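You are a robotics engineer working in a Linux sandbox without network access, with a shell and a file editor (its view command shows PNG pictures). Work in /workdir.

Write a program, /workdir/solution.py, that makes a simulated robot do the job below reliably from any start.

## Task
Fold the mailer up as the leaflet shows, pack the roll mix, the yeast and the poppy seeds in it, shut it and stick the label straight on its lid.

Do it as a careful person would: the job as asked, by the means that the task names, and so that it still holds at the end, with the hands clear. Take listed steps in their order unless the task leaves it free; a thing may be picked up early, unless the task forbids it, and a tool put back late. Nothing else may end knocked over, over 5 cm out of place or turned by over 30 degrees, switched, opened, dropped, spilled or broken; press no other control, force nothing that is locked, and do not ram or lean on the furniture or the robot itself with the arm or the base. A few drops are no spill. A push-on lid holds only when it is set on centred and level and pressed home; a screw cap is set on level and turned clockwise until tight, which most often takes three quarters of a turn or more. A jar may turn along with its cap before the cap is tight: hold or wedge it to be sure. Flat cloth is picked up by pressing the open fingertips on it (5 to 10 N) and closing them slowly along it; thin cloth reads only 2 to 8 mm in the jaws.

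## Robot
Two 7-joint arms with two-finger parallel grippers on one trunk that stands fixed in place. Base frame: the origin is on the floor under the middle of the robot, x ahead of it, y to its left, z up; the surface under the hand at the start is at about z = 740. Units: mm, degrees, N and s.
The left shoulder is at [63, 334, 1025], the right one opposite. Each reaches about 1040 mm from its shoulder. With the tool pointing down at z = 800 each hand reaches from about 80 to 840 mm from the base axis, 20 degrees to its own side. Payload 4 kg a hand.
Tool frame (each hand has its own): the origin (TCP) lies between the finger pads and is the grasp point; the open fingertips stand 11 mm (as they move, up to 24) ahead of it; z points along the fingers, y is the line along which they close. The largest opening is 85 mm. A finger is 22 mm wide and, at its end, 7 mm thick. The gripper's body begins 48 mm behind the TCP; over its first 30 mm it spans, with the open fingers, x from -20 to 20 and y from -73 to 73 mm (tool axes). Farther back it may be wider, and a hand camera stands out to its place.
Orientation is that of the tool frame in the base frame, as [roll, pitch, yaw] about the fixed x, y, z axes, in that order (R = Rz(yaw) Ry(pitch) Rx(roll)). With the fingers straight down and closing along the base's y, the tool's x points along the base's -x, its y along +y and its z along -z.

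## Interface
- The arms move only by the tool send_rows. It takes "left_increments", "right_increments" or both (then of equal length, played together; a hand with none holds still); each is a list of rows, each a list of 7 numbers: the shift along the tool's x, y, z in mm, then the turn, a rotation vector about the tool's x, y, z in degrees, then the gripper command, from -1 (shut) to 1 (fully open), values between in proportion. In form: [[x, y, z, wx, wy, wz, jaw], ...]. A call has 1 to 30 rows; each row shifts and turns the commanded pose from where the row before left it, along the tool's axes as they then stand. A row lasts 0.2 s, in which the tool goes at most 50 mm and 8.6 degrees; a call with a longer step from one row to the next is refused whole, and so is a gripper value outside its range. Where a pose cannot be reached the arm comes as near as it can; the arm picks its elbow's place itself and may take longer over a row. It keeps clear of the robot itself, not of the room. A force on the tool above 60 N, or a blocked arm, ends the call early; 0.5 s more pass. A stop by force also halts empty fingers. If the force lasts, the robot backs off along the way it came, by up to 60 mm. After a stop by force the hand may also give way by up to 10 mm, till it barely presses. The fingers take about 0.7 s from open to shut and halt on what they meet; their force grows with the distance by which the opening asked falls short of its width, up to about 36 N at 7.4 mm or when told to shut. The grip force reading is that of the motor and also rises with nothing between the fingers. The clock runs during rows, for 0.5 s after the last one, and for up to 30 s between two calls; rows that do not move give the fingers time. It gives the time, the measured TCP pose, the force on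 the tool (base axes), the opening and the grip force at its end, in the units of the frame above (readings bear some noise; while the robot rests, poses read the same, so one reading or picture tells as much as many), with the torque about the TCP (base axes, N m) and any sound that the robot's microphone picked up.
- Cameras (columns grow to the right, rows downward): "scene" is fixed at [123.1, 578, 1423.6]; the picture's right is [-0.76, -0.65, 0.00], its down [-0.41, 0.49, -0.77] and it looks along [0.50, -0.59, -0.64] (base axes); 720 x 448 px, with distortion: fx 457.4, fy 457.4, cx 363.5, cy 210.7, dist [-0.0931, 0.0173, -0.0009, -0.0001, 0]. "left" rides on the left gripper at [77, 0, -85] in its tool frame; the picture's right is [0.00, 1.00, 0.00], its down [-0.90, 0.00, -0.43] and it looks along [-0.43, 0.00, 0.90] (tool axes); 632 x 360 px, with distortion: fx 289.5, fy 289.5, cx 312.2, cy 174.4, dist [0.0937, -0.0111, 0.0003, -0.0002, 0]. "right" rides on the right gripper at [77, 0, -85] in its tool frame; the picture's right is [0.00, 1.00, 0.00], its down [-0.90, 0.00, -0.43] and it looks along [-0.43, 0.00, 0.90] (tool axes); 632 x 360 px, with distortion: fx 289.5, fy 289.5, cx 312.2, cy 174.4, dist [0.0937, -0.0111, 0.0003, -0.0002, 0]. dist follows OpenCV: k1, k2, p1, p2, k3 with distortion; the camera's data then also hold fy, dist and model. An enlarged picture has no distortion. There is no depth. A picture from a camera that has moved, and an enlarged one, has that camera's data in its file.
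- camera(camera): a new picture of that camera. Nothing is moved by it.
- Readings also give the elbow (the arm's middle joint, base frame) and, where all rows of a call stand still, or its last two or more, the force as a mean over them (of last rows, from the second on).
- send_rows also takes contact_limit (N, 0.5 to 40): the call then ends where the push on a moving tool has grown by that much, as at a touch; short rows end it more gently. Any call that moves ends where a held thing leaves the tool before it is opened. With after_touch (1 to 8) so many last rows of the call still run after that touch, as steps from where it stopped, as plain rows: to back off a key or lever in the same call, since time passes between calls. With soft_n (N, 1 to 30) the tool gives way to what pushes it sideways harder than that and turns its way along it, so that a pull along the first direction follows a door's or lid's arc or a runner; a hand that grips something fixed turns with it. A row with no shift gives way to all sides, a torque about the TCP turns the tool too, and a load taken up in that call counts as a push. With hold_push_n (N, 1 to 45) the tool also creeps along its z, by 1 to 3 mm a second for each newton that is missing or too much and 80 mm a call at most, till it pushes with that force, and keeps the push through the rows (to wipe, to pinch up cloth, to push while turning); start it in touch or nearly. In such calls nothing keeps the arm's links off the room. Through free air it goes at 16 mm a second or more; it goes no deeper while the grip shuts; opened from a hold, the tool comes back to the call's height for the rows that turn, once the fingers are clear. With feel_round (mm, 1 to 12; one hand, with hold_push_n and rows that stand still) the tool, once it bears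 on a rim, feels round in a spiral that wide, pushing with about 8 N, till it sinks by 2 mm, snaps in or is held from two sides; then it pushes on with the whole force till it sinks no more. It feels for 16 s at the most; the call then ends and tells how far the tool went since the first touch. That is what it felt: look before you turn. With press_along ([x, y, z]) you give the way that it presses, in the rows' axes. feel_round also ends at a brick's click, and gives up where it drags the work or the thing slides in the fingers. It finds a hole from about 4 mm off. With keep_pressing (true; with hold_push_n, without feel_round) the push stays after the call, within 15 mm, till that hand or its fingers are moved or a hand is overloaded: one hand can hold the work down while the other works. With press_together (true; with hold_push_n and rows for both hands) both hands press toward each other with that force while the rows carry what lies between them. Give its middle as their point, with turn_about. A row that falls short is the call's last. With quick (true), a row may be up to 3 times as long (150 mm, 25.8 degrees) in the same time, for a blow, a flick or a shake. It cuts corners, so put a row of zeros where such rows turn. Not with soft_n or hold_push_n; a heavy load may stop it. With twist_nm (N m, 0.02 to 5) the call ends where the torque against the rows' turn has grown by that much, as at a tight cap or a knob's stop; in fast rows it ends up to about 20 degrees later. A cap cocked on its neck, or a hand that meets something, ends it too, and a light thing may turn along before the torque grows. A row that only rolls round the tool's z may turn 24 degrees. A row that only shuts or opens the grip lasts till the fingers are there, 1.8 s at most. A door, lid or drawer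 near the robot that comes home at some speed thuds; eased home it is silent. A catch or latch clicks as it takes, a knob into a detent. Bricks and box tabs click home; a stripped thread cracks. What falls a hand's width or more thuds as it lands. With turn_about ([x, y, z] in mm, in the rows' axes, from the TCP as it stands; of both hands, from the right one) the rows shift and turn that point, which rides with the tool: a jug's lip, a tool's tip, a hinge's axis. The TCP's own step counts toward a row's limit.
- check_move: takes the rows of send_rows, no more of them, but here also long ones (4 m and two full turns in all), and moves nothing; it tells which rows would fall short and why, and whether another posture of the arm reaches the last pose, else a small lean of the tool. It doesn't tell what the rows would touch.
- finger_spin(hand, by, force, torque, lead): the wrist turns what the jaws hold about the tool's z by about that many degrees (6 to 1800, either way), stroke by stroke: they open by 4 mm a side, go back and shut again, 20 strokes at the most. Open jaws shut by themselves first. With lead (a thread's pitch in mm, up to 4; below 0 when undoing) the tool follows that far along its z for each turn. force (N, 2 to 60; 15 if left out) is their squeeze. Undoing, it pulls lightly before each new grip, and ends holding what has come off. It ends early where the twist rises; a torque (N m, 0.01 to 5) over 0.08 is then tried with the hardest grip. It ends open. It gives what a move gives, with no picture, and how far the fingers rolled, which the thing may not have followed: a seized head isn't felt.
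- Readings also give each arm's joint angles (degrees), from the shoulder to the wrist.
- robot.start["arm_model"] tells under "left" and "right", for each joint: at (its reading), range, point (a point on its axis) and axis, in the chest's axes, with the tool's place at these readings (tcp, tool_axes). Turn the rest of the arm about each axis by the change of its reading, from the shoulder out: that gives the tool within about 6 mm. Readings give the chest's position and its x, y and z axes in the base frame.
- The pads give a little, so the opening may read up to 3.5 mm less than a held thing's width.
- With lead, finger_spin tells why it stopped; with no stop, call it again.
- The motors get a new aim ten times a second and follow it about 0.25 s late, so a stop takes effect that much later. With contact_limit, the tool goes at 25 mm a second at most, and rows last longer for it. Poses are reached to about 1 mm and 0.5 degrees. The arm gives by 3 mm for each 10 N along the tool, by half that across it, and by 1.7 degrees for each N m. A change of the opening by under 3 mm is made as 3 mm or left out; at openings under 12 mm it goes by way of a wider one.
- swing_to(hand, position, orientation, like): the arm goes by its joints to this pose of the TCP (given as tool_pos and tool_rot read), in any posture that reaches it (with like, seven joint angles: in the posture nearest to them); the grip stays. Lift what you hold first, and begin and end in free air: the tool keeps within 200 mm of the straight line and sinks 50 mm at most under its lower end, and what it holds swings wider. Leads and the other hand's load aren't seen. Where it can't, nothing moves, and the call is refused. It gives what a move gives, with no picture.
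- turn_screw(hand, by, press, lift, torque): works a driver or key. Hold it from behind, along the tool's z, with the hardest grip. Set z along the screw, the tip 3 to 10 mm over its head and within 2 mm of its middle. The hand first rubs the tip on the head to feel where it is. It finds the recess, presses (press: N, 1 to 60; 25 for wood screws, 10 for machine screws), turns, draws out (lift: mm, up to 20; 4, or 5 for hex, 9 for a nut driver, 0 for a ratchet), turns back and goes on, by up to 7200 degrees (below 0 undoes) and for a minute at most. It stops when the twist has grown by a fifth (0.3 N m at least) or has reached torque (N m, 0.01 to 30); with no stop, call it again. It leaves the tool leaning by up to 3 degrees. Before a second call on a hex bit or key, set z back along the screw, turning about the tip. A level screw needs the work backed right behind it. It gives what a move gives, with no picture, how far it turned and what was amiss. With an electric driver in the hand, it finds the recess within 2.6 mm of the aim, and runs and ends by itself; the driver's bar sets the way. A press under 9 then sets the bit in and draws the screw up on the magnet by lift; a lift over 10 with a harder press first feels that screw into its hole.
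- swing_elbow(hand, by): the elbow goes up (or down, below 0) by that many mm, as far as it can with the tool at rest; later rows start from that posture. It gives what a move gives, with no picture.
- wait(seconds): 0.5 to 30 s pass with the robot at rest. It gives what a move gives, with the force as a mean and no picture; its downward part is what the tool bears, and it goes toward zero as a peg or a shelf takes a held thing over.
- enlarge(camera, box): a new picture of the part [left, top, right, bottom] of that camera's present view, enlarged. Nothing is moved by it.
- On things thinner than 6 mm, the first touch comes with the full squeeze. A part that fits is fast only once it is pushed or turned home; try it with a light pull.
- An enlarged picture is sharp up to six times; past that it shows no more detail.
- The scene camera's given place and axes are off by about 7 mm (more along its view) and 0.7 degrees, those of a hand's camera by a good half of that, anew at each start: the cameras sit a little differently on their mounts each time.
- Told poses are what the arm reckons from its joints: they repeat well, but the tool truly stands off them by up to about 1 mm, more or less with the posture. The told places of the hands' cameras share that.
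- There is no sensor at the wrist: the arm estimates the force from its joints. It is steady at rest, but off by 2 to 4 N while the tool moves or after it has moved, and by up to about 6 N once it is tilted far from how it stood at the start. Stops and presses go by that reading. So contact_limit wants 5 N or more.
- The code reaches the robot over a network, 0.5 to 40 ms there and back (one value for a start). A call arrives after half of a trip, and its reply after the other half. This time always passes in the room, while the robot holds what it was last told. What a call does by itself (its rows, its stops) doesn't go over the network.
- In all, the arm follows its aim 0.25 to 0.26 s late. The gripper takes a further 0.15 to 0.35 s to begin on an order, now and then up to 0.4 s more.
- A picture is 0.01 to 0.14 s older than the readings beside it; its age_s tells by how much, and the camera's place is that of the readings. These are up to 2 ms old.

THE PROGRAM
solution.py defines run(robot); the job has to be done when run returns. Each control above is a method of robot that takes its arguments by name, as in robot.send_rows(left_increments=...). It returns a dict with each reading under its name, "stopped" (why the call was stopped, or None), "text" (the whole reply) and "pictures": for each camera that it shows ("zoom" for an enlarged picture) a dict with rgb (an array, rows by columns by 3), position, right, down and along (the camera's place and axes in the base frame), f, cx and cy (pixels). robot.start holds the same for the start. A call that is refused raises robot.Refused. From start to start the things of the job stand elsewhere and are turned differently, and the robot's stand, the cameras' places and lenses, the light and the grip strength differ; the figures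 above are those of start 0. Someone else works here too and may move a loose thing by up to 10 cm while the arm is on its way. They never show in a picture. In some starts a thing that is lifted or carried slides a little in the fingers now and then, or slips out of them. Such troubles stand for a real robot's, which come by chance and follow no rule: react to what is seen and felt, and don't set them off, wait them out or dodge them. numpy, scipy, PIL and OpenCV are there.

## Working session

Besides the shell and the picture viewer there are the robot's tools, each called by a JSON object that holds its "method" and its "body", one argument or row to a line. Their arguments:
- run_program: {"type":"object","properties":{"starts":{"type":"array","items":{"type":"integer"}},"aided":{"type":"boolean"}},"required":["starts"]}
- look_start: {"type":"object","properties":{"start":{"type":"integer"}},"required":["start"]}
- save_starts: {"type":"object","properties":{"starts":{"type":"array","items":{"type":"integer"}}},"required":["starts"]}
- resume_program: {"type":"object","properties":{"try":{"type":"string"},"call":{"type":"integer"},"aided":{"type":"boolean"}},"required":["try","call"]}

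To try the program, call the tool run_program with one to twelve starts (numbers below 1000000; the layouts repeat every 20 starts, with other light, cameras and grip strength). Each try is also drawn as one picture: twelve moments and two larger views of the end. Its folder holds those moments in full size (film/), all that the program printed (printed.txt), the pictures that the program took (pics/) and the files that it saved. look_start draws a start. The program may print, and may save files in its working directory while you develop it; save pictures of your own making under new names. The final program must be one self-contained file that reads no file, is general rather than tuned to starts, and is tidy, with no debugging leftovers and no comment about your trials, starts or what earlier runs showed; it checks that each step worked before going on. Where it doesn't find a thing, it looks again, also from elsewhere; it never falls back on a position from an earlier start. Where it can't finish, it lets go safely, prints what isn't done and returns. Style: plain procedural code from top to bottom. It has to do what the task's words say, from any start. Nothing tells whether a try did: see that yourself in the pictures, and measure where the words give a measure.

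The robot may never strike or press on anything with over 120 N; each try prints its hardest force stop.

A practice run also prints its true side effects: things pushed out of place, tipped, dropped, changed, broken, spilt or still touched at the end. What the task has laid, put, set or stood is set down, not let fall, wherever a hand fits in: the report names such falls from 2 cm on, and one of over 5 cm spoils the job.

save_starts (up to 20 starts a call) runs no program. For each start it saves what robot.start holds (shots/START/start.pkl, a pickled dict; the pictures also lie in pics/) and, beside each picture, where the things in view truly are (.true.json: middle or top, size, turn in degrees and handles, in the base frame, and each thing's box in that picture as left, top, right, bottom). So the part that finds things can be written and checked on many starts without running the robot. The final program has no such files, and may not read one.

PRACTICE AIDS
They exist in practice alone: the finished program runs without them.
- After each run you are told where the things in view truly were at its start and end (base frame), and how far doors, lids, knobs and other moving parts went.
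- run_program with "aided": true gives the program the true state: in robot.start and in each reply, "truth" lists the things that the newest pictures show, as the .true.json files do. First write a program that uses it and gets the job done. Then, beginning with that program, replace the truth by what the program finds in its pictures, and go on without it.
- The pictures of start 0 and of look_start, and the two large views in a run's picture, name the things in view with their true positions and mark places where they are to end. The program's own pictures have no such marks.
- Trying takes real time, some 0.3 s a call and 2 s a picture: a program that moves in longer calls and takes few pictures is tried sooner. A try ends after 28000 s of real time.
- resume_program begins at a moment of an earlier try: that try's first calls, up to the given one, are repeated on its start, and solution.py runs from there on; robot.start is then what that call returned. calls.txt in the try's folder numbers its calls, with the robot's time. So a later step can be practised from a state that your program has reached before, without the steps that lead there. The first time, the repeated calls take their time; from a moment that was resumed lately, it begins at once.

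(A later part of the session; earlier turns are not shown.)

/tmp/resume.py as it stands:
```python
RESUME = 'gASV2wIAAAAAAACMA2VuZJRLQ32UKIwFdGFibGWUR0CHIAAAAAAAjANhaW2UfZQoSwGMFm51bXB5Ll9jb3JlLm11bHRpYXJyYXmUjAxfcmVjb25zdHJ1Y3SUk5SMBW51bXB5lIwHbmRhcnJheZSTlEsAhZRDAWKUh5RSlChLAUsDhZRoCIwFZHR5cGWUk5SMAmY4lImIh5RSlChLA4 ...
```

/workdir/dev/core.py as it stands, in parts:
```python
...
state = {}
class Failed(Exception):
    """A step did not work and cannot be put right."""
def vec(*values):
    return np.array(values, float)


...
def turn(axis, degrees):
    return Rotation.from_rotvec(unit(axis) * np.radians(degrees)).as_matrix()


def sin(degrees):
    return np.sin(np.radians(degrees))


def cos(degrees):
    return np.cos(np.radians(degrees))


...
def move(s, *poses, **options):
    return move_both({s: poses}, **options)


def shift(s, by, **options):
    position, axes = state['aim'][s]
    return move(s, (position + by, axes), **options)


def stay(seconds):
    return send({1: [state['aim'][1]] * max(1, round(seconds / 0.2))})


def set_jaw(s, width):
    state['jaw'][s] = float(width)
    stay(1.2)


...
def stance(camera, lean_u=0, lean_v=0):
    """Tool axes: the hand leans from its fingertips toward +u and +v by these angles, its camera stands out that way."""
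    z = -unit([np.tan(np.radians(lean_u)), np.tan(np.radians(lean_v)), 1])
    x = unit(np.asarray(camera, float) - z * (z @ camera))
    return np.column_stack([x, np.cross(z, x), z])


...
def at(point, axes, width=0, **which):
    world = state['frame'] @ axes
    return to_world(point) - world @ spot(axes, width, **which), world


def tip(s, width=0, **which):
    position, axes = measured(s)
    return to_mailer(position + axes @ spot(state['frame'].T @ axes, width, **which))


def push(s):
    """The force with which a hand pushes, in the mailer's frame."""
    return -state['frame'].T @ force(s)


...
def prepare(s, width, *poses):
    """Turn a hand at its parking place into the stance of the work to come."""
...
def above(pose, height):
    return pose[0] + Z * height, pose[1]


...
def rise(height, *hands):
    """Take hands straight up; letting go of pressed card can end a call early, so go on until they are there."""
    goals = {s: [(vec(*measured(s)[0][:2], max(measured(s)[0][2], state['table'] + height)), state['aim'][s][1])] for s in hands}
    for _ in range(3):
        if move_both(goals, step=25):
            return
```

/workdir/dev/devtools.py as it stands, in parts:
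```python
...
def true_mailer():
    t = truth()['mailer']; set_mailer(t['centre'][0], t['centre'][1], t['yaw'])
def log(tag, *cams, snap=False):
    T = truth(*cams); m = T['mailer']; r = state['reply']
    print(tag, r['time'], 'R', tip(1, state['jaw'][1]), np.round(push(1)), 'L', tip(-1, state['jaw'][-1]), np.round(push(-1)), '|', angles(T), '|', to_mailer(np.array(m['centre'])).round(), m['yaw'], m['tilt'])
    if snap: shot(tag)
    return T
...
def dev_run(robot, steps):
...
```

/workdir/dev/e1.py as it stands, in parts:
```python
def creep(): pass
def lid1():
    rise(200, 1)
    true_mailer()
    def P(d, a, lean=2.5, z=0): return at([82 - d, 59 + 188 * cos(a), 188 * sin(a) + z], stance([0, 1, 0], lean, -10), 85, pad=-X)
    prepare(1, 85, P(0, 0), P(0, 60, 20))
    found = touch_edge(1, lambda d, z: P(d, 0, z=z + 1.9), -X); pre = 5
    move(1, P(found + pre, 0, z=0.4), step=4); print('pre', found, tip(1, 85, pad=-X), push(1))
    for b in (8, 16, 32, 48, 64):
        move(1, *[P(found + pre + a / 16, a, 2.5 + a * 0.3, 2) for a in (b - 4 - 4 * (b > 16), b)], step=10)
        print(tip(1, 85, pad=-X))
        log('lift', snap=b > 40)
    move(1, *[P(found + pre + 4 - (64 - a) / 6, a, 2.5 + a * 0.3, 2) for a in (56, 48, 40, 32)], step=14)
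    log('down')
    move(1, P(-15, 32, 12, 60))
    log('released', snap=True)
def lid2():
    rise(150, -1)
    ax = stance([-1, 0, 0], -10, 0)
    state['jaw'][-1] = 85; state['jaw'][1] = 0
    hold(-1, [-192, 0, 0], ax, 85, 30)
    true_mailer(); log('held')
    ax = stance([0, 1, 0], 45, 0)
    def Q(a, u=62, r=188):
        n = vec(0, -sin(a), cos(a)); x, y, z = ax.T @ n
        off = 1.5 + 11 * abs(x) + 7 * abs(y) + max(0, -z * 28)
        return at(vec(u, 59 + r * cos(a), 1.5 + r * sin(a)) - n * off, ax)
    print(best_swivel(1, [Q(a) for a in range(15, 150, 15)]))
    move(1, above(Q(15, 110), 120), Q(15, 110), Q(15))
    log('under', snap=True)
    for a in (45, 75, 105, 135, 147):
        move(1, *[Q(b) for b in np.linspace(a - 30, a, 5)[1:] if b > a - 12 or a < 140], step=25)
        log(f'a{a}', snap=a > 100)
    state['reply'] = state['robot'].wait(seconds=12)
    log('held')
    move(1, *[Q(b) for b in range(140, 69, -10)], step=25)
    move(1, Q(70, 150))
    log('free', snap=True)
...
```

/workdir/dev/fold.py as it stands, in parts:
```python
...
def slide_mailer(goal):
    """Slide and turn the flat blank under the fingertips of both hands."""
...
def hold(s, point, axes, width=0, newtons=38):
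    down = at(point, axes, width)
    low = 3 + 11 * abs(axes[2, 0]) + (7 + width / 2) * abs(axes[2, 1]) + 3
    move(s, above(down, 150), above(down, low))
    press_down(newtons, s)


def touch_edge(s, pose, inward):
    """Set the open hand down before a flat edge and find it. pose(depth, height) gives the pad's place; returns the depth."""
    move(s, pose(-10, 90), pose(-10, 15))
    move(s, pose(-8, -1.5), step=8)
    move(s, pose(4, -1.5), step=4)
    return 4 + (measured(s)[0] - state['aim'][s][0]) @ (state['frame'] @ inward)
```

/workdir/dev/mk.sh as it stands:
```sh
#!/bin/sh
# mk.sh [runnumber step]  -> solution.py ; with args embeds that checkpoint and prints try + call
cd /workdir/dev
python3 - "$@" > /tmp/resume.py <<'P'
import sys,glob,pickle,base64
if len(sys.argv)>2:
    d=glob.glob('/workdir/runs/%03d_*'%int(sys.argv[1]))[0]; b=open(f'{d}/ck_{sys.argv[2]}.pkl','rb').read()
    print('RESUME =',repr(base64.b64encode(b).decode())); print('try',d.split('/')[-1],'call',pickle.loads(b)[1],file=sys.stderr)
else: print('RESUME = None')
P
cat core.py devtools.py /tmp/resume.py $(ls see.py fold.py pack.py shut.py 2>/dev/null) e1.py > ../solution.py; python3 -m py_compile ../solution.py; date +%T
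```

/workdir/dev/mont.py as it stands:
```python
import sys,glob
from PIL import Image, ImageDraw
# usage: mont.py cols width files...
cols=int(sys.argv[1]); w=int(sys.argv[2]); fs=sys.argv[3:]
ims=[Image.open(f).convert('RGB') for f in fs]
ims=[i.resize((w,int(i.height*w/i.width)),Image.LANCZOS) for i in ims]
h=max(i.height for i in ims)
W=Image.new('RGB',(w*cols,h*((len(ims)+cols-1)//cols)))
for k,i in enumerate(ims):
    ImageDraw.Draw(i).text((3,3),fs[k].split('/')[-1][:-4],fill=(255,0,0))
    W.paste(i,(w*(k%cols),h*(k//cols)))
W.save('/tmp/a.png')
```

{"method": "resume_program", "body": {
  "try": "025_start13",
  "call": 67,
  "aided": true
}}

```text
start 13: the program ran to its end; ended at 294 s after 54 calls; force stops 0; side effects: kit box left inner is still touched; picture: runs/026_start13/film.png
truly, at the start (base frame, mm): mailer middle [517.0, 39.0, 741.0], turned -89.0 degrees; roll mix middle [698.0, 312.0, 756.0], turned -30.0 degrees; mailer inside top [521.0, 39.0, 743.0], turned -89.0 degrees; yeast middle [461.0, 393.0, 750.0], turned -4.0 degrees; poppy seeds middle [612.0, 462.0, 750.0], turned -2.0 degrees; label middle [633.0, -195.0, 815.0], turned -65.0 degrees; mailer right outer wall middle [519.0, -89.0, 741.0], turned to -0.0 degrees (shut 90.0, open 0.0); mailer right wall top middle [520.0, -121.0, 741.0], turned to 0.0 degrees (shut 90.0, open 0.0); mailer right inner wall middle [520.0, -153.0, 741.0], turned to 0.0 degrees (shut 90.0, open 0.0); mailer right back ear middle [606.0, -81.0, 741.0], turned to 0.0 degrees (shut 90.0, open 0.0); label feeder middle [665.0, -180.0, 777.0], turned -65.0 degrees; mailer right front ear middle [432.0, -84.0, 741.0], turned to -0.0 degrees (shut 90.0, open 0.0); mailer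 back wall middle [605.0, 40.0, 741.0], turned to -0.0 degrees (shut 90.0, open 0.0); mailer right lid wing middle [695.0, -66.0, 741.0], turned to 0.0 degrees (shut 90.0, open 0.0); mailer front wall middle [429.0, 37.0, 741.0], turned to 0.0 degrees (shut 90.0, open 0.0); mailer lid middle [691.0, 42.0, 741.0], turned to -0.0 degrees (shut 90.0, open 0.0)
truly, at the end (base frame, mm): mailer middle [474.0, 40.0, 742.0], turned -87.0 degrees; roll mix middle [698.0, 312.0, 756.0], turned -30.0 degrees; mailer inside top [478.0, 40.0, 743.0], turned -87.0 degrees; yeast middle [461.0, 393.0, 750.0], turned -4.0 degrees; poppy seeds middle [612.0, 462.0, 750.0], turned -2.0 degrees; label middle [633.0, -195.0, 815.0], turned -65.0 degrees; mailer left inner wall middle [466.0, 232.0, 741.0], turned to 0.1 degrees (shut 90.0, open 0.0); mailer left wall top middle [467.0, 200.0, 741.0], turned to -0.0 degrees (shut 90.0, open 0.0); mailer left outer wall middle [469.0, 168.0, 741.0], turned to -0.0 degrees (shut 90.0, open 0.0); mailer left front ear middle [405.0, 158.0, 769.0], turned to -1.4 degrees (shut 90.0, open 0.0); mailer left back ear middle [556.0, 165.0, 742.0], turned to 0.0 degrees (shut 90.0, open 0.0); label feeder middle [665.0, -180.0, 777.0], turned -65.0 degrees; mailer left lid wing middle [645.0, 156.0, 742.0], turned to -0.0 degrees (shut 90.0, open 0.0); mailer right lid wing middle [655.0, -60.0, 742.0], turned to -0.0 degrees (shut 90.0, open 0.0); mailer right back ear middle [567.0, -77.0, 742.0], turned to 0.0 degrees (shut 90.0, open 0.0); mailer front wall middle [411.0, 37.0, 770.0], turned to 80.1 degrees (shut 90.0, open 0.0)
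truly, parts that move: mailer right outer wall turns from 90 (shut) to 0 (open) degrees: -0 at the start, -0 to 0.1 on the way, 0 at the end; mailer right wall top turns from 90 (shut) to 0 (open) degrees: 0 at the start, 0 to 0.1 on the way, 0.1 at the end; mailer right inner wall turns from 90 (shut) to 0 (open) degrees: 0 at the start, 0 to 0 on the way, 0 at the end; mailer right back ear turns from 90 (shut) to 0 (open) degrees: 0 at the start, 0 to 0 on the way, 0 at the end; mailer right front ear turns from 90 (shut) to 0 (open) degrees: -0 at the start, -1.4 to -0 on the way, -1.4 at the end; mailer back wall turns from 90 (shut) to 0 (open) degrees: -0 at the start, -0 to 11 on the way, 0.4 at the end; mailer right lid wing turns from 90 (shut) to 0 (open) degrees: 0 at the start, 0 to 0 on the way, -0 at the end; mailer front wall turns from 90 (shut) to 0 (open) degrees: 0 at the start, 0 to 134.9 on the way, 80.1 at the end
pre 0.12483759537466455 [ 81.9 246.9   2.2] [-7.5  2.5 -5.6]
[ 80.9 245.3  26.6]
lift 247.8 R [ 38.6 245.2  30. ] [-4. -2.  1.] L [-35.6  12.8   7.4] [  1.   0. -42.] | BW=5 FW=80 L=4 | [0. 1. 1.] -88.0 0
[ 80.7 239.5  52.5]
lift 249.2 R [ 38.5 239.5  57.5] [-5. -0.  2.] L [-35.7  12.8   7.4] [  1.   0. -42.] | BW=11 FW=80 L=8 | [0. 1. 1.] -88.0 0
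[ 75.7 217.5 102.2]
lift 250.9 R [ 34.1 217.5 111.2] [ 2.  1. -1.] L [-35.8  12.9   7.4] [  1.   0. -42.] | FW=80 | [0. 1. 1.] -88.0 0
[ 73.7 183.8 142.2]
lift 252.7 R [ 33.  183.9 154.5] [ 0. -1.  0.] L [-35.8  12.9   7.4] [  2.   0. -42.] | FW=80 | [0. 1. 1.] -88.0 0
[ 73.4 140.4 171.1]
lift 254.7 R [ 33.9 140.5 186.8] [-0.  1. -0.] L [-35.8  12.9   7.4] [  2.   0. -42.] | FW=80 | [0. 1. 1.] -88.0 0
down 257.1 R [ 36.5 218.3 111.3] [-1. -1. -1.] L [-35.8  12.9   7.4] [  1.   0. -42.] | FW=80 | [0. 1. 1.] -88.0 0
released 258.0 R [ 55.4 217.8 168.9] [0. 1. 1.] L [-35.8  12.9   7.4] [  1.   0. -42.] | FW=80 | [0. 1. 1.] -88.0 0
held 264.9 R [ 57.8 221.5 155.9] [-1.  2.  0.] L [-190.6    6.     4.3] [  1.   2. -29.] | FW=80 | [0. 0. 2.] -87.0 0
(20, np.float64(25.78276342728742))
under 267.5 R [ 61.8 247.3  22.8] [-3. -0.  2.] L [-190.6    5.9    4.3] [  0.   1. -28.] |  | [0. 0. 2.] -87.0 0
a45 269.8 R [ 62.  210.4 115.1] [-0. -1. -1.] L [-190.6    5.9    4.3] [  1.   1. -28.] |  | [0. 0. 2.] -87.0 0
a75 272.0 R [ 62.2 125.2 178.7] [ 1. -2.  1.] L [-190.6    5.9    4.3] [  1.   1. -29.] | FW=80 | [0. 0. 2.] -87.0 0
a105 273.7 R [ 62.9  22.3 186.9] [ 0. -2.  0.] L [-190.6    5.9    4.3] [  1.   1. -28.] | FW=80 | [0. 0. 2.] -87.0 0
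a135 275.5 R [ 62.  -65.8 143.6] [-3. -2. -0.] L [-190.6    5.9    4.3] [  1.   2. -29.] | FW=80 | [0. 0. 2.] -87.0 0
a147 276.9 R [ 62.4 -93.2 113.1] [-0. -2. -1.] L [-190.6    5.9    4.3] [  1.   2. -29.] | FW=80 | [0. 0. 2.] -87.0 0
held 289.7 R [ 62.4 -93.3 113.3] [-0. -2. -1.] L [-190.6    5.8    4.3] [  1.   2. -29.] | FW=80 | [0. 0. 2.] -87.0 0
free 294.4 R [149.8 141.1 171.1] [-1.  0. -2.] L [-190.6    5.8    4.3] [  1.   2. -29.] | FW=80 | [0. 0. 2.] -87.0 0
real 93
```

```bash
cd /workdir; python3 - <<'E'
s=open('dev/e1.py').read()
old=s[s.index("def lid1"):s.index("def lid2")]
new='''def lid1():
    rise(200, 1)
    true_mailer()
    inward = vec(-0.334, -0.943, 0)
    def P(d, a, z=0):
        p = vec(106, 218.3 - 59, 0) + inward * d
        return at(vec(0, 59, z) + turn(X, a) @ p, stance([0.943, -0.334, 0], 0.8, 2.4), 85, pad=inward)
    prepare(1, 85, P(0, 0), P(0, 60))
    found = touch_edge(1, lambda d, z: P(d, 0, z), inward); pre = 9
    move(1, P(found + pre, 0, -1.5), step=4); print('pre', found, tip(1, 85, pad=inward), push(1))
    for b in (8, 16, 32, 48, 64):
        move(1, *[P(found + pre, a) for a in (b - 4 - 4 * (b > 16), b)], step=10)
        print(tip(1, 85, pad=inward))
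        log('lift', snap=b > 40)
    move(1, *[P(found + pre - (64 - a) / 4, a) for a in (56, 48, 40, 32)], step=14)
    log('down')
    move(1, P(-12, 32, 60))
    log('released', snap=True)
'''
open('dev/e1.py','w').write(s.replace(old,new))
E
dev/mk.sh 25 end
```

```text
14:47:24try 025_start13 call 67
```

{"method": "resume_program", "body": {
  "try": "025_start13",
  "call": 67,
  "aided": true
}}

```text
start 13: the program ran to its end; ended at 299 s after 54 calls; force stops 0; side effects: kit box left inner is still touched; picture: runs/027_start13/film.png
truly, at the start (base frame, mm): mailer middle [517.0, 39.0, 741.0], turned -89.0 degrees; roll mix middle [698.0, 312.0, 756.0], turned -30.0 degrees; mailer inside top [521.0, 39.0, 743.0], turned -89.0 degrees; yeast middle [461.0, 393.0, 750.0], turned -4.0 degrees; poppy seeds middle [612.0, 462.0, 750.0], turned -2.0 degrees; label middle [633.0, -195.0, 815.0], turned -65.0 degrees; mailer right outer wall middle [519.0, -89.0, 741.0], turned to -0.0 degrees (shut 90.0, open 0.0); mailer right wall top middle [520.0, -121.0, 741.0], turned to 0.0 degrees (shut 90.0, open 0.0); mailer right inner wall middle [520.0, -153.0, 741.0], turned to 0.0 degrees (shut 90.0, open 0.0); mailer right back ear middle [606.0, -81.0, 741.0], turned to 0.0 degrees (shut 90.0, open 0.0); label feeder middle [665.0, -180.0, 777.0], turned -65.0 degrees; mailer right front ear middle [432.0, -84.0, 741.0], turned to -0.0 degrees (shut 90.0, open 0.0); mailer back wall middle [605.0, 40.0, 741.0], turned to -0.0 degrees (shut 90.0, open 0.0); mailer right lid wing middle [695.0, -66.0, 741.0], turned to 0.0 degrees (shut 90.0, open 0.0); mailer front wall middle [429.0, 37.0, 741.0], turned to 0.0 degrees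 (shut 90.0, open 0.0); mailer lid middle [691.0, 42.0, 741.0], turned to -0.0 degrees (shut 90.0, open 0.0)
truly, at the end (base frame, mm): mailer middle [479.0, 44.0, 742.0], turned -86.0 degrees; roll mix middle [698.0, 312.0, 756.0], turned -30.0 degrees; yeast middle [461.0, 393.0, 750.0], turned -4.0 degrees; poppy seeds middle [612.0, 462.0, 750.0], turned -2.0 degrees; label middle [633.0, -195.0, 815.0], turned -65.0 degrees; mailer left inner wall middle [466.0, 235.0, 741.0], turned to 0.1 degrees (shut 90.0, open 0.0); mailer left wall top middle [468.0, 203.0, 741.0], turned to -0.1 degrees (shut 90.0, open 0.0); mailer left outer wall middle [471.0, 171.0, 742.0], turned to -0.0 degrees (shut 90.0, open 0.0); mailer left front ear middle [407.0, 160.0, 769.0], turned to -1.4 degrees (shut 90.0, open 0.0); mailer left back ear middle [557.0, 170.0, 742.0], turned to 0.1 degrees (shut 90.0, open 0.0); label feeder middle [665.0, -180.0, 777.0], turned -65.0 degrees; mailer left lid wing middle [647.0, 163.0, 747.0], turned to -0.0 degrees (shut 90.0, open 0.0); mailer right lid wing middle [661.0, -53.0, 748.0], turned to 0.9 degrees (shut 90.0, open 0.0); mailer right back ear middle [573.0, -72.0, 742.0], turned to 0.0 degrees (shut 90.0, open 0.0); mailer front wall middle [415.0, 40.0, 770.0], turned to 80.0 degrees (shut 90.0, open 0.0); mailer back wall middle [567.0, 49.0, 742.0], turned to -0.0 degrees (shut 90.0, open 0.0)
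truly, parts that move: mailer right outer wall turns from 90 (shut) to 0 (open) degrees: -0 at the start, -0 to -0 on the way, 0 at the end; mailer right wall top turns from 90 (shut) to 0 (open) degrees: 0 at the start, 0 to 0.1 on the way, 0.1 at the end; mailer right inner wall turns from 90 (shut) to 0 (open) degrees: 0 at the start, 0 to 0 on the way, -0 at the end; mailer right back ear turns from 90 (shut) to 0 (open) degrees: 0 at the start, 0 to 0 on the way, 0 at the end; mailer right front ear turns from 90 (shut) to 0 (open) degrees: -0 at the start, -1.4 to -0 on the way, -1.3 at the end; mailer back wall turns from 90 (shut) to 0 (open) degrees: -0 at the start, -0 to 16 on the way, -0 at the end; mailer right lid wing turns from 90 (shut) to 0 (open) degrees: 0 at the start, 0 to 4.3 on the way, 0.9 at the end; mailer front wall turns from 90 (shut) to 0 (open) degrees: 0 at the start, 0 to 80.2 on the way, 80 at the end
pre 0.1468105523786467 [106.9 216.4   0.7] [ -2.3 -12.1  -0.4]
[107.1 214.   22.3]
lift 246.0 R [ 92.8 174.   23.6] [ -3. -10.  -0.] L [-35.9  11.8   7.3] [  1.   2. -44.] | BW=4 FW=80 L=5 RLW=3 | [-1. -1.  1.] -89.0 0
[107.2 209.4  42.3]
lift 247.4 R [ 92.9 169.5  43.6] [-3. -9. -0.] L [-35.9  11.8   7.3] [  1.   2. -44.] | BW=9 FW=80 L=9 RLW=4 | [-1. -1.  1.] -89.0 0
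[106.9 191.4  80.5]
lift 249.2 R [ 92.4 151.5  81.8] [-3. -6. -1.] L [-35.9  11.8   7.3] [  1.   2. -43.] | BW=16 FW=80 L=21 RLW=4 | [-1. -1.  1.] -89.0 0
[102.3 159.8 111.4]
lift 250.9 R [ 88.3 119.7 113.1] [ 2.  0. -0.] L [-35.8  11.8   7.3] [  1.   2. -44.] | FW=80 L=6 | [-1. -1.  1.] -89.0 0
[102.8 125.7 135.2]
lift 252.9 R [ 88.8  85.7 136.8] [ 1. -1.  1.] L [-35.8  11.8   7.3] [  1.   2. -44.] | FW=80 L=6 | [-1. -1.  1.] -89.0 0
down 256.1 R [ 92.2 153.   85. ] [ 0.  1. -1.] L [-35.8  11.8   7.3] [  1.   2. -43.] | FW=80 L=6 | [-1. -1.  1.] -89.0 0
released 257.9 R [ 96.5 164.  151.1] [ 0. -1.  0.] L [-35.8  11.8   7.3] [  1.   2. -44.] | FW=80 L=6 | [-1. -1.  1.] -89.0 0
held 265.5 R [ 98.7 166.2 138.1] [ 0. -1.  0.] L [-190.     3.6    4.2] [ -1.   1. -31.] | L=6 | [0. 0. 2.] -88.0 0
(20, np.float64(24.72286051919673))
under 270.1 R [ 60.7 246.   19.4] [ 1. -2.  1.] L [-191.4    3.1    3.9] [  2.   2. -29.] | L=6 | [-3.  6.  2.] -86.0 0
a45 272.3 R [ 62.6 211.  114.6] [ 0. -1.  1.] L [-191.4    2.9    3.9] [  2.   1. -29.] | L=6 | [-3.  6.  2.] -86.0 0
a75 275.2 R [ 62.8 125.3 177.1] [-0. -1.  4.] L [-191.4    2.9    3.9] [  2.   2. -30.] | FW=80 L=6 | [-3.  6.  2.] -86.0 0
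a105 277.0 R [ 62.8  23.2 185.2] [-0. -1. -1.] L [-191.4    2.9    3.9] [  2.   2. -29.] | FW=80 | [-3.  6.  2.] -86.0 0
a135 278.8 R [ 62.8 -65.1 141.6] [-1. -1.  0.] L [-191.4    2.9    3.9] [  2.   2. -29.] | FW=80 | [-3.  6.  2.] -86.0 0
a147 280.9 R [ 62.  -92.8 112. ] [-2. -2. -0.] L [-191.4    2.9    3.9] [  2.   2. -30.] | FW=80 | [-3.  6.  2.] -86.0 0
held 293.7 R [ 62.  -92.7 112. ] [-2. -2. -0.] L [-191.4    2.9    3.8] [  2.   2. -29.] | FW=80 | [-3.  6.  2.] -86.0 0
free 298.6 R [149.9 142.  170.2] [-0. -0.  2.] L [-191.4    2.9    3.8] [  2.   2. -30.] | FW=80 | [-3.  6.  2.] -86.0 0
real 101
```

```bash
cd /workdir
python3 - <<'E'
s=open('dev/fold.py').read()
s+='''

def move_in_frame(s, by, **options):
    return shift(s, state['frame'] @ np.asarray(by, float), **options)


def lift_front_wall():
    """Raise the front wall by the friction of a pad on its edge, then stand it upright and pinch it."""
    def pad(depth, height):
        return at([28, -116 + depth, height], stance(X, 0, -2.5), 85, pad=Y)

    holding = stance(-X, -25, 0)
    prepare(1, 85, pad(0, 0), pad(57, 35))
    prepare(-1, 0, at([-35, 15, 0], holding))
    hold(-1, [-35, 15, 0], holding, newtons=42)
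    true_mailer()
    for preload in (13, 15, 17, 17):
        edge = touch_edge(1, pad, Y)
        move_in_frame(-1, -Y * 8, step=4)
        move(1, pad(edge + preload, -1.5), step=4)
        free = push(1)
        move(1, *[pad(edge + 57 - (57 - preload) * cos(a), (57 - preload * 0.6) * sin(a) - 1 + min(a / 5, 3))
                  for a in range(6, 61, 6)], step=8)
        raised = push(1)[1] > 5
        log(f'fw {edge:.1f} {free}')
        move(1, pad(-14, 54), step=15)
        move_in_frame(-1, Y * 8, step=4)
        if raised:
            break
    else:
        raise Failed('the front wall does not come up')
    move(1, pad(-14, 6), pad(8, 8), pad(19, 20), pad(33, 29), pad(55, 31), step=10)
    log('up90')
    close_on_wall(1, [28, -59, 30], stance(X), Y, 85)
    log('pinched', snap=True)


def close_on_wall(s, point, axes, facing, width):
    """Shut the jaws on a wall against which one pad rests, keeping that pad where it is."""
    for gap in np.linspace(width, 10, int(np.ceil((width - 10) / 15)) + 1)[1:]:
        state['jaw'][s] = gap
        stay(0.6)
        move(s, at(np.asarray(point) - np.asarray(facing) * 1.5, axes, gap, pad=facing))
    state['jaw'][s] = 0
    move(s, at(point, axes))
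    stay(0.8)


def break_back_crease():
    """With the back wall held flat, tip the base up by the pinched front wall."""
    def tipped(angle):
        lean = angle / 3
        return at([28, 59 - 118 * cos(angle) + 30 * sin(lean), 118 * sin(angle) + 30 * cos(lean)], stance(X, 0, lean))

    rise(100, -1)
    hold(-1, [-35, 100, 0], stance(-X, -25, 0))
    log('bw held')
    move(1, *[tipped(a) for a in range(6, 61, 6)], step=14)
    log('tipped', snap=True)
    stay(4)
    move(1, *[tipped(a) for a in range(54, 29, -6)], step=14)
    log('back')
    rise(150, -1)
    log('off', snap=True)
    move(1, *[tipped(a) for a in range(24, -1, -6)], step=14)
    log('down')
    state['jaw'][-1] = 85
    hold(-1, [-192, 0, 0], stance(-X, -10, 0), 85)
    log('side held', snap=True)


def crease_front_wall():
    def face(angle, r=44):
        return at([-28, -59 - r * cos(angle) - 1.5 * sin(angle), 1.5 + r * sin(angle) - 1.5 * cos(angle)], stance(X), lead=Y)

    set_jaw(1, 30)
    rise(90, 1)
    true_mailer()
    state['jaw'][1] = 0
    move(1, at([-28, -130, 80], stance(X)), at([-28, -130, 20], stance(X)))
    move(1, at([-28, -105, 20], stance(X), lead=Y), *[face(a) for a in (75, 90, 105, 120, 135, 146)], step=10)
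    stay(10)
    log('over')
    move(1, face(120), face(100), face(75), step=10)
    move_in_frame(1, [0, -20, 0])
    log('back')
    rise(150, 1)


def crease_back_wall():
    axes = stance(Y, 45, 0)

    def behind(angle, u=62):
        normal = vec(0, -sin(angle), cos(angle))
        x, y, z = axes.T @ normal
        gap = 1.5 + 11 * abs(x) + 7 * abs(y) + max(0, -z * 28)
        return at(vec(u, 59 + 188 * cos(angle), 1.5 + 188 * sin(angle)) - normal * gap, axes)

    prepare(1, 0, behind(16, 110), behind(90), behind(147))
    move(1, above(behind(16, 110), 120), behind(16, 110), behind(16))
    log('under', snap=True)
    for a in (45, 75, 105, 135, 147):
        move(1, *[behind(b) for b in np.linspace(a - 30, a, 5)[1:] if b > a - 12 or a < 140], step=25)
        log(f'a{a}', snap=a > 100)
    stay(10)
    log('held')
    move(1, *[behind(b) for b in range(140, 69, -10)], step=25)
    move(1, behind(70, 150))
    log('free', snap=True)
'''
open('dev/fold.py','w').write(s)
E
cat > dev/e1.py <<'E'

def setup():
    true_mailer()
    slide_mailer(vec(465, 39, -90))
    true_mailer()
def run(robot): dev_run(robot, [setup, lift_front_wall, break_back_crease, crease_front_wall, crease_back_wall])
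E
dev/mk.sh
```

```text
14:50:35
```

{"method": "run_program", "body": {
  "starts": [13],
  "aided": true
}}

```text
start 13: the program ran to its end; ended at 176 s after 112 calls; force stops 1, the hardest at 60 N; side effects: kit box right side is still touched; kit box right roll is still touched; kit box left inner is still touched; picture: runs/028_start13/film.png
truly, at the start (base frame, mm): mailer middle [517.0, 39.0, 741.0], turned -89.0 degrees; roll mix middle [698.0, 312.0, 756.0], turned -30.0 degrees; mailer inside top [521.0, 39.0, 743.0], turned -89.0 degrees; yeast middle [461.0, 393.0, 750.0], turned -4.0 degrees; poppy seeds middle [612.0, 462.0, 750.0], turned -2.0 degrees; label middle [633.0, -195.0, 815.0], turned -65.0 degrees; mailer right outer wall middle [519.0, -89.0, 741.0], turned to -0.0 degrees (shut 90.0, open 0.0); mailer right wall top middle [520.0, -121.0, 741.0], turned to 0.0 degrees (shut 90.0, open 0.0); mailer right inner wall middle [520.0, -153.0, 741.0], turned to 0.0 degrees (shut 90.0, open 0.0); mailer right back ear middle [606.0, -81.0, 741.0], turned to 0.0 degrees (shut 90.0, open 0.0); label feeder middle [665.0, -180.0, 777.0], turned -65.0 degrees; mailer right front ear middle [432.0, -84.0, 741.0], turned to -0.0 degrees (shut 90.0, open 0.0); mailer back wall middle [605.0, 40.0, 741.0], turned to -0.0 degrees (shut 90.0, open 0.0); mailer right lid wing middle [695.0, -66.0, 741.0], turned to 0.0 degrees (shut 90.0, open 0.0); mailer front wall middle [429.0, 37.0, 741.0], turned to 0.0 degrees (shut 90.0, open 0.0); mailer lid middle [691.0, 42.0, 741.0], turned to -0.0 degrees (shut 90.0, open 0.0)
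truly, at the end (base frame, mm): mailer middle [294.0, 82.0, 741.0], turned -140.0 degrees; roll mix middle [698.0, 312.0, 756.0], turned -30.0 degrees; mailer inside top [297.0, 79.0, 743.0], turned -140.0 degrees; yeast middle [461.0, 393.0, 750.0], turned -4.0 degrees; poppy seeds middle [612.0, 462.0, 750.0], turned -2.0 degrees; label middle [632.0, -195.0, 815.0], turned -65.0 degrees; mailer left inner wall middle [441.0, 205.0, 741.0], turned to 0.2 degrees (shut 90.0, open 0.0); mailer left wall top middle [416.0, 185.0, 742.0], turned to -0.3 degrees (shut 90.0, open 0.0); mailer left outer wall middle [392.0, 164.0, 742.0], turned to 0.0 degrees (shut 90.0, open 0.0); mailer left front ear middle [346.0, 208.0, 769.0], turned to -0.8 degrees (shut 90.0, open 0.0); mailer left back ear middle [441.0, 96.0, 754.0], turned to -1.1 degrees (shut 90.0, open 0.0); label feeder middle [664.0, -180.0, 777.0], turned -65.0 degrees; mailer tuck flap middle [444.0, -96.0, 837.0], turned to 1.4 degrees (shut 90.0, open 0.0); mailer left lid wing middle [481.0, 28.0, 797.0], turned to 0.3 degrees (shut 90.0, open 0.0); mailer front wall middle [254.0, 130.0, 770.0], turned to 82.4 degrees (shut 90.0, open 0.0); mailer back wall middle [349.0, 17.0, 755.0], turned to 28.4 degrees (shut 90.0, open 0.0)
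truly, parts that move: mailer right outer wall turns from 90 (shut) to 0 (open) degrees: -0 at the start, -0 to 1.5 on the way, -0 at the end; mailer right wall top turns from 90 (shut) to 0 (open) degrees: 0 at the start, 0 to 0.1 on the way, 0.1 at the end; mailer right inner wall turns from 90 (shut) to 0 (open) degrees: 0 at the start, 0 to 0 on the way, 0 at the end; mailer right back ear turns from 90 (shut) to 0 (open) degrees: 0 at the start, 0 to 0 on the way, -0 at the end; mailer right front ear turns from 90 (shut) to 0 (open) degrees: -0 at the start, -7.4 to -0 on the way, -0.9 at the end; mailer back wall turns from 90 (shut) to 0 (open) degrees: -0 at the start, -0 to 69.7 on the way, 28.4 at the end; mailer right lid wing turns from 90 (shut) to 0 (open) degrees: 0 at the start, 0 to 0.1 on the way, 0.1 at the end; mailer front wall turns from 90 (shut) to 0 (open) degrees: 0 at the start, 0 to 139.8 on the way, 82.4 at the end
 -89.0 60
back 102.4 R [ 28.3 -36.7  89.8] [ 2. -1.  1.] L [-35.  100.3   7.7] [  1.   2. -39.] | BW=30 FW=69 LOW=2 | [ 0. 10. 32.] -89.0 31
off 104.1 R [ 27.9 -36.9  88.9] [ 3. -1.  2.] L [-35.2 100.4 129.2] [-1. -1. -0.] | BW=30 FW=70 | [ 0. 10. 31.] -89.0 30
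down 105.9 R [ 27.7 -57.9  30.9] [ 1. -2. -1.] L [-34.5 100.2 128.7] [-2. -0. -1.] | BW=26 FW=89 | [0. 1. 2.] -89.0 1
side held 112.0 R [ 27.7 -58.3  30. ] [ 1. -2. -0.] L [-191.4    0.5    4.3] [  2.   0. -40.] | BW=26 FW=90 | [0. 1. 2.] -89.0 0
over 131.6 R [-28.3 -31.7  29.1] [-1.  8. -5.] L [-190.4   -0.7    4.3] [  2.   0. -39.] | BW=25 FW=140 LFE=-7 RFE=-7 | [1. 1. 2.] -89.0 0
back 134.1 R [-28.4 -98.5  43.3] [ 0. -1.  0.] L [-190.4   -0.7    4.3] [  1.   0. -39.] | BW=25 FW=83 | [1. 1. 2.] -89.0 0
  ! 148.8 ['stops so far: 1, the hardest at 60 N', 'stopped in row 15 (right hand): the force on the tool passed its limit at 60 N (the readings are from after the stop); the commanded pose is now the measured one']
under 148.8 R [108.9 249.2  61.1] [ 3. -5. -2.] L [-190.4   -1.1    4.9] [-1.  1. -4.] |  | [1. 1. 2.] -89.0 0
  ! 151.2 ['stops so far: 1, the hardest at 60 N']
a45 151.2 R [ 63.  210.1 113.4] [ 0. -1.  2.] L [-190.5   -0.6    4.9] [-1.  1. -5.] | LOW=2 L=3 | [0. 3. 9.] -88.0 4
  ! 153.4 ['stops so far: 1, the hardest at 60 N']
a75 153.4 R [ 63.3 124.8 176.9] [-1. -2.  2.] L [-190.1   -0.9    5. ] [-2.  2. -5.] | LIW=4 LOW=2 LWT=5 L=7 | [  3. -25.  30.] -95.0 11
  ! 155.2 ['stops so far: 1, the hardest at 60 N']
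a105 155.2 R [ 63.7  22.2 186. ] [-3. -3. -3.] L [-190.7   -0.9    4.8] [-1.  1. -6.] | LIW=5 LOW=2 LWT=7 L=8 | [ -3. -83.  37.] -111.0 14
  ! 157.0 ['stops so far: 1, the hardest at 60 N']
a135 157.0 R [ 62.7 -65.8 143.1] [-1. -1.  0.] L [-190.7   -2.1    5.6] [ 0.  2. -6.] | BW=70 LOW=2 L=8 TF=2 | [ -16. -134.   11.] -125.0 5
  ! 158.6 ['stops so far: 1, the hardest at 60 N']
a147 158.6 R [ 63.5 -93.3 112.8] [-1. -2. -0.] L [-190.7   -0.7    4.9] [-0. -0. -4.] | BW=63 L=7 TF=2 | [ -44. -177.    3.] -139.0 1
  ! 165.4 ['stops so far: 1, the hardest at 60 N']
  ! 169.9 ['stops so far: 1, the hardest at 60 N']
held 169.9 R [ 63.4 -93.4 112.9] [-1. -1.  0.] L [-190.8   -0.7    5. ] [ 0. -0. -4.] | BW=63 L=7 TF=2 | [ -44. -177.    3.] -140.0 1
  ! 174.2 ['stops so far: 1, the hardest at 60 N']
  ! 176.1 ['stops so far: 1, the hardest at 60 N']
free 176.1 R [150.3 142.2 170.5] [-3. -1. -0.] L [-190.8   -0.7    4.9] [-0.  0. -4.] | BW=28 FW=82 | [ -45. -178.    2.] -140.0 0
real 225
```

```bash
cd /workdir; head -12 runs/028_start13/printed.txt | cut -c1-200; ls runs/028_start13; python3 dev/mont.py 3 460 runs/028_start13/s0[1-6]*.png
```

```text
pressed 14.0 R [127.7  -0.1   2.7] [-1. -1. -9.] L [-129.     0.1    3.2] [  1.   1. -10.] |  | [0. 0. 1.] -89.0 0
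slid 15.6 R [128.2   2.4   2.9] [ 0. -5. -8.] L [-128.8    2.3    3.3] [ -2.  -4. -10.] |  | [0. 9. 1.] -90.0 0
fw -0.3 [-1.7 18.2 -8.2] 64.0 R [ 28.8 -45.9  48.2] [ -3.  11. -10.] L [-36.2  15.7   7.6] [ -2.  -9. -37.] | FW=54 | [0. 4. 1.] -88.0 0
up90 70.6 R [ 26.8 -20.1  33.3] [ 1.  4. -2.] L [-36.2  15.8   7.5] [  1.   1. -40.] | FW=82 | [0. 4. 1.] -88.0 0
pinched 85.2 R [ 28.3 -55.9  29.7] [-1. -5.  0.] L [-36.3  15.9   7.1] [  1.   1. -41.] | FW=89 | [0. 4. 1.] -88.0 0
bw held 93.5 R [ 28.1 -58.1  29.7] [-2. -3. -2.] L [-35.  100.3   7.6] [  1.   2. -39.] | FW=89 | [1. 2. 2.] -89.0 0
tipped 96.0 R [ 28.    9.7 130.2] [1. 1. 3.] L [-35.  100.3   7.7] [  1.   3. -40.] | BW=59 FW=50 LOW=2 | [ 1. 31. 53.] -89.0 60
back 102.4 R [ 28.3 -36.7  89.8] [ 2. -1.  1.] L [-35.  100.3   7.7] [  1.   2. -39.] | BW=30 FW=69 LOW=2 | [ 0. 10. 32.] -89.0 31
off 104.1 R [ 27.9 -36.9  88.9] [ 3. -1.  2.] L [-35.2 100.4 129.2] [-1. -1. -0.] | BW=30 FW=70 | [ 0. 10. 31.] -89.0 30
down 105.9 R [ 27.7 -57.9  30.9] [ 1. -2. -1.] L [-34.5 100.2 128.7] [-2. -0. -1.] | BW=26 FW=89 | [0. 1. 2.] -89.0 1
side held 112.0 R [ 27.7 -58.3  30. ] [ 1. -2. -0.] L [-191.4    0.5    4.3] [  2.   0. -40.] | BW=26 FW=90 | [0. 1. 2.] -89.0 0
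over 131.6 R [-28.3 -31.7  29.1] [-1.  8. -5.] L [-190.4   -0.7    4.3] [  2.   0. -39.] | BW=25 FW=140 LFE=-7 RFE=-7 | [1. 1. 2.] -89.0 0
calls.txt
ck_break_back_crease.pkl
ck_crease_back_wall.pkl
ck_crease_front_wall.pkl
ck_end.pkl
ck_lift_front_wall.pkl
ck_setup.pkl
film
film.png
pics
printed.txt
s01_pinched.png
s02_tipped.png
s03_off.png
s04_side held.png
s05_under.png
s06_a105.png
s07_a135.png
s08_a147.png
s09_free.png
solution.py
```

View /tmp/a.png

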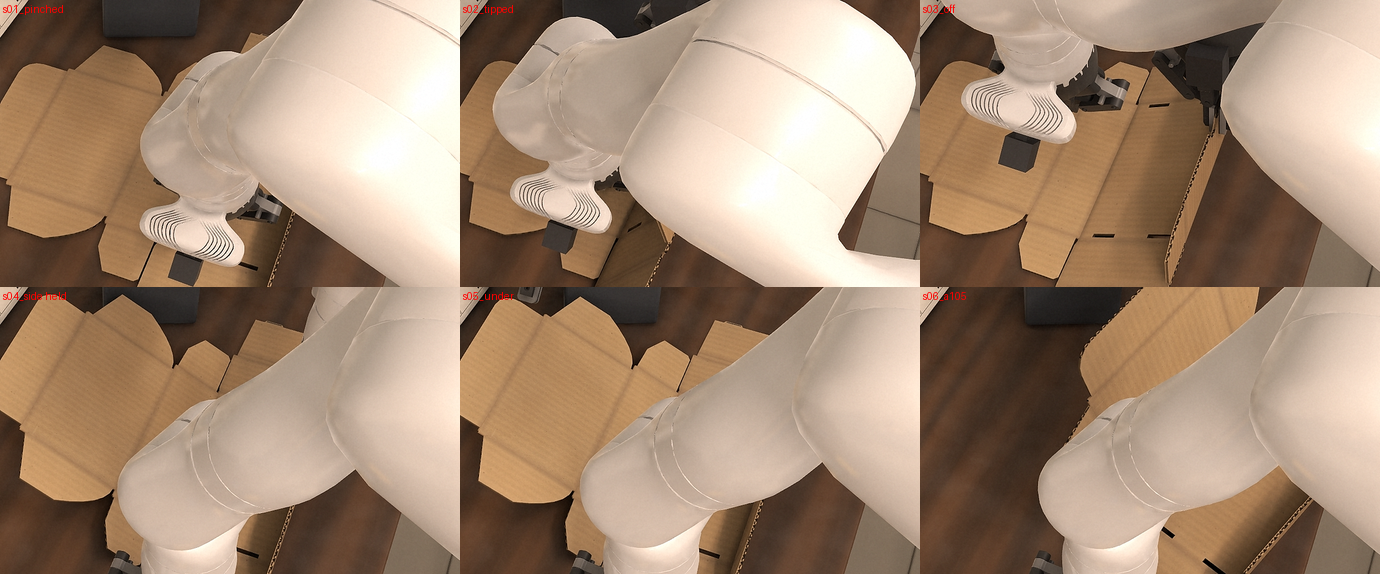

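```bash
cd /workdir
for r in 006 007 008 009 010 011 012 013; do echo == $r; cut -c1-170 runs/${r}_*/printed.txt | grep -i -E "wall|IW|OW|WT" | head -14; done
```

```text
== 006
stopped stopped in row 1 (left hand): the force on the tool changed by as much as was asked; the commanded pose now lies on the row's line, as far along as the tool got
[-0.1  0.5  3.4] [-0.   0.1  2. ] ["stopped in row 1 (left hand): the force on the tool changed by as much as was asked; the commanded pose now lies on the row's line, as
stopped stopped in row 1 (right hand): the force on the tool changed by as much as was asked; the commanded pose now lies on the row's line, as far along as the tool got
[ 2.345e+02 -0.000e+00 -2.000e-01] [-0.8 -0.2  0.7] ["stopped in row 1 (right hand): the force on the tool changed by as much as was asked; the commanded pose now lies on
3 [2.224e+02 2.000e-01 6.700e+00] [ 0.8  0.3 -2. ] [-0.2  0.7  1.9] ROW=1 RWT=1 [402.0, 105.0, 741.0] []
6 [2.217e+02 1.000e-01 1.260e+01] [ 0.5  0.5 -2.3] [-0.1  0.5  1.9] ROW=1 RWT=1 [402.0, 105.0, 741.0] []
10 [ 2.205e+02 -2.000e-01  2.040e+01] [-0.  -0.4 -2.6] [-0.1  0.3  2. ] ROW=1 RWT=1 [402.0, 105.0, 741.0] []
15 [2.186e+02 2.000e-01 3.000e+01] [ 0.5  0.3 -2.2] [-0.1  0.3  1.9] ROW=1 RWT=1 [402.0, 105.0, 741.0] []
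20 [215.    0.3  40.5] [ 1.2  1.4 -1.8] [-0.1  0.3  1.9] ROW=1 RWT=1 [402.0, 105.0, 741.0] []
30 [206.5  -0.4  58.7] [ 0.8  1.3 -2.4] [0.  0.3 1.9] ROW=1 RWT=1 [402.0, 105.0, 741.0] []
40 [195.9  -0.2  75.7] [ 0.9  0.8 -2.7] [0.1 0.3 1.9] ROW=1 RWT=1 [402.0, 105.0, 741.0] []
50 [181.   -0.4  89.9] [ 1.3  1.3 -3.3] [0.2 0.4 1.9] ROW=1 RWT=1 [402.0, 105.0, 741.0] []
60 [164.4  -0.4 100.8] [-0.   0.5 -0.9] [0.2 0.4 1.8] ROW=1 RWT=1 [402.0, 105.0, 741.0] []
ROW=1
== 007
== 008
5 [218.1  -0.2   4. ] [ 6.9  1.4 -1.2] RIW=1 ROW=1 RWT=2 [401.0, 102.0, 741.0] []
10 [217.6  -0.1   9.2] [ 6.2  0.8 -1.1] RIW=3 ROW=2 RWT=3 [401.0, 102.0, 741.0] []
RIW=1 ROW=1 RWT=1
2 [218.8  -0.6   1.6] [ 9.1  0.6 -2.4] RIW=1 RWT=1 [401.0, 102.0, 741.0] []
5 [218.6  -0.4   4.7] [ 8.9  0.2 -2. ] RIW=3 RWT=3 [401.0, 102.0, 741.0] []
10 [217.7  -0.5  10.3] [ 7.3 -0.7 -1.4] RIW=5 ROW=1 RWT=5 [401.0, 102.0, 741.0] []
RIW=1 ROW=1 RWT=1
2 [217.7  -0.1   1.5] [ 9.8  2.6 -0.6] RIW=1 ROW=1 RWT=1 [401.0, 102.0, 741.0] []
5 [217.7  -0.2   4.7] [ 6.8  1.4 -1.7] RIW=1 ROW=2 RWT=1 [401.0, 102.0, 741.0] []
10 [217.3  -0.2  10.5] [ 7.2  1.1 -3. ] RIW=2 ROW=3 RWT=3 [401.0, 102.0, 741.0] []
RIW=1 RWT=1
== 009
5 [217.4  -0.4   8.4] [ 7.6  1.2 -1.3] RIW=4 RWT=4 [401.0, 102.0, 741.0] 0
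10 [215.5  -0.4  18. ] [ 7.9  2.2 -0.5] RIW=8 ROW=1 RWT=8 [401.0, 102.0, 741.0] 0
15 [213.2  -0.7  28.2] [ 7.2  1.1 -1.3] RIW=10 ROW=4 RWT=10 [401.0, 102.0, 741.0] 0
20 [209.1  -0.6  38. ] [ 5.   0.5 -0.9] RIW=12 ROW=7 RWT=12 [401.0, 102.0, 741.0] 0
30 [200.   -0.5  56.1] [ 4.8  0.6 -0.3] RIW=14 ROW=14 RWT=17 [401.0, 102.0, 741.0] 0
40 [186.3  -0.1  73.3] [ 0.5  1.2 -1.9] RIW=-2 RWT=1 [401.0, 102.0, 741.0] 0
50 [171.9  -0.1  87.2] [ 1.7  0.8 -1.6] RIW=-2 RWT=1 [401.0, 102.0, 741.0] 0
60 [155.9  -0.4  99. ] [ 0.6 -0.2 -2.7] RIW=-2 RWT=1 [401.0, 102.0, 741.0] 0
RIW=-2 RWT=1
RIW=-2 RWT=1
RIW=-2 RWT=1
200 [200.8   0.2   9.9] [ 1.1  1.1 -1.6] RIW=-2 RWT=1 [401.0, 102.0, 741.0] 0
170 [169.6   0.5  15.6] [ 1.8  1.  -2.8] RIW=-2 RWT=1 [401.0, 102.0, 741.0] 0
140 [141.   -0.2  25.4] [ 1.3  0.6 -1.9] RIW=-2 RWT=1 [401.0, 102.0, 741.0] 0
== 010
== 011
== 012
== 013
  ! 1.5 ['left hand out of reach, approached as far as the arm can: row 3 (row 3: joint 6, 7 at its end (1 is at the shoulder); short by 1.0 mm and 3.0 degrees)']
left_elbow: [340.0, 567.0, 1231.0]
left hand out of reach, approached as far as the arm can: row 3 (row 3: joint 6, 7 at its end (1 is at the shoulder); short by 1.0 mm and 3.0 degrees)
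right_elbow: [299.2, -296.9, 1369.9]
left joints allow a turn about the tool's z of: [0.0, -360.0]
  ! 2.2 ['left hand out of reach, approached as far as the arm can: row 1 (row 1: joint 6, 7 at its end (1 is at the shoulder); short by 33.0 mm and 3.0 degrees)']
```

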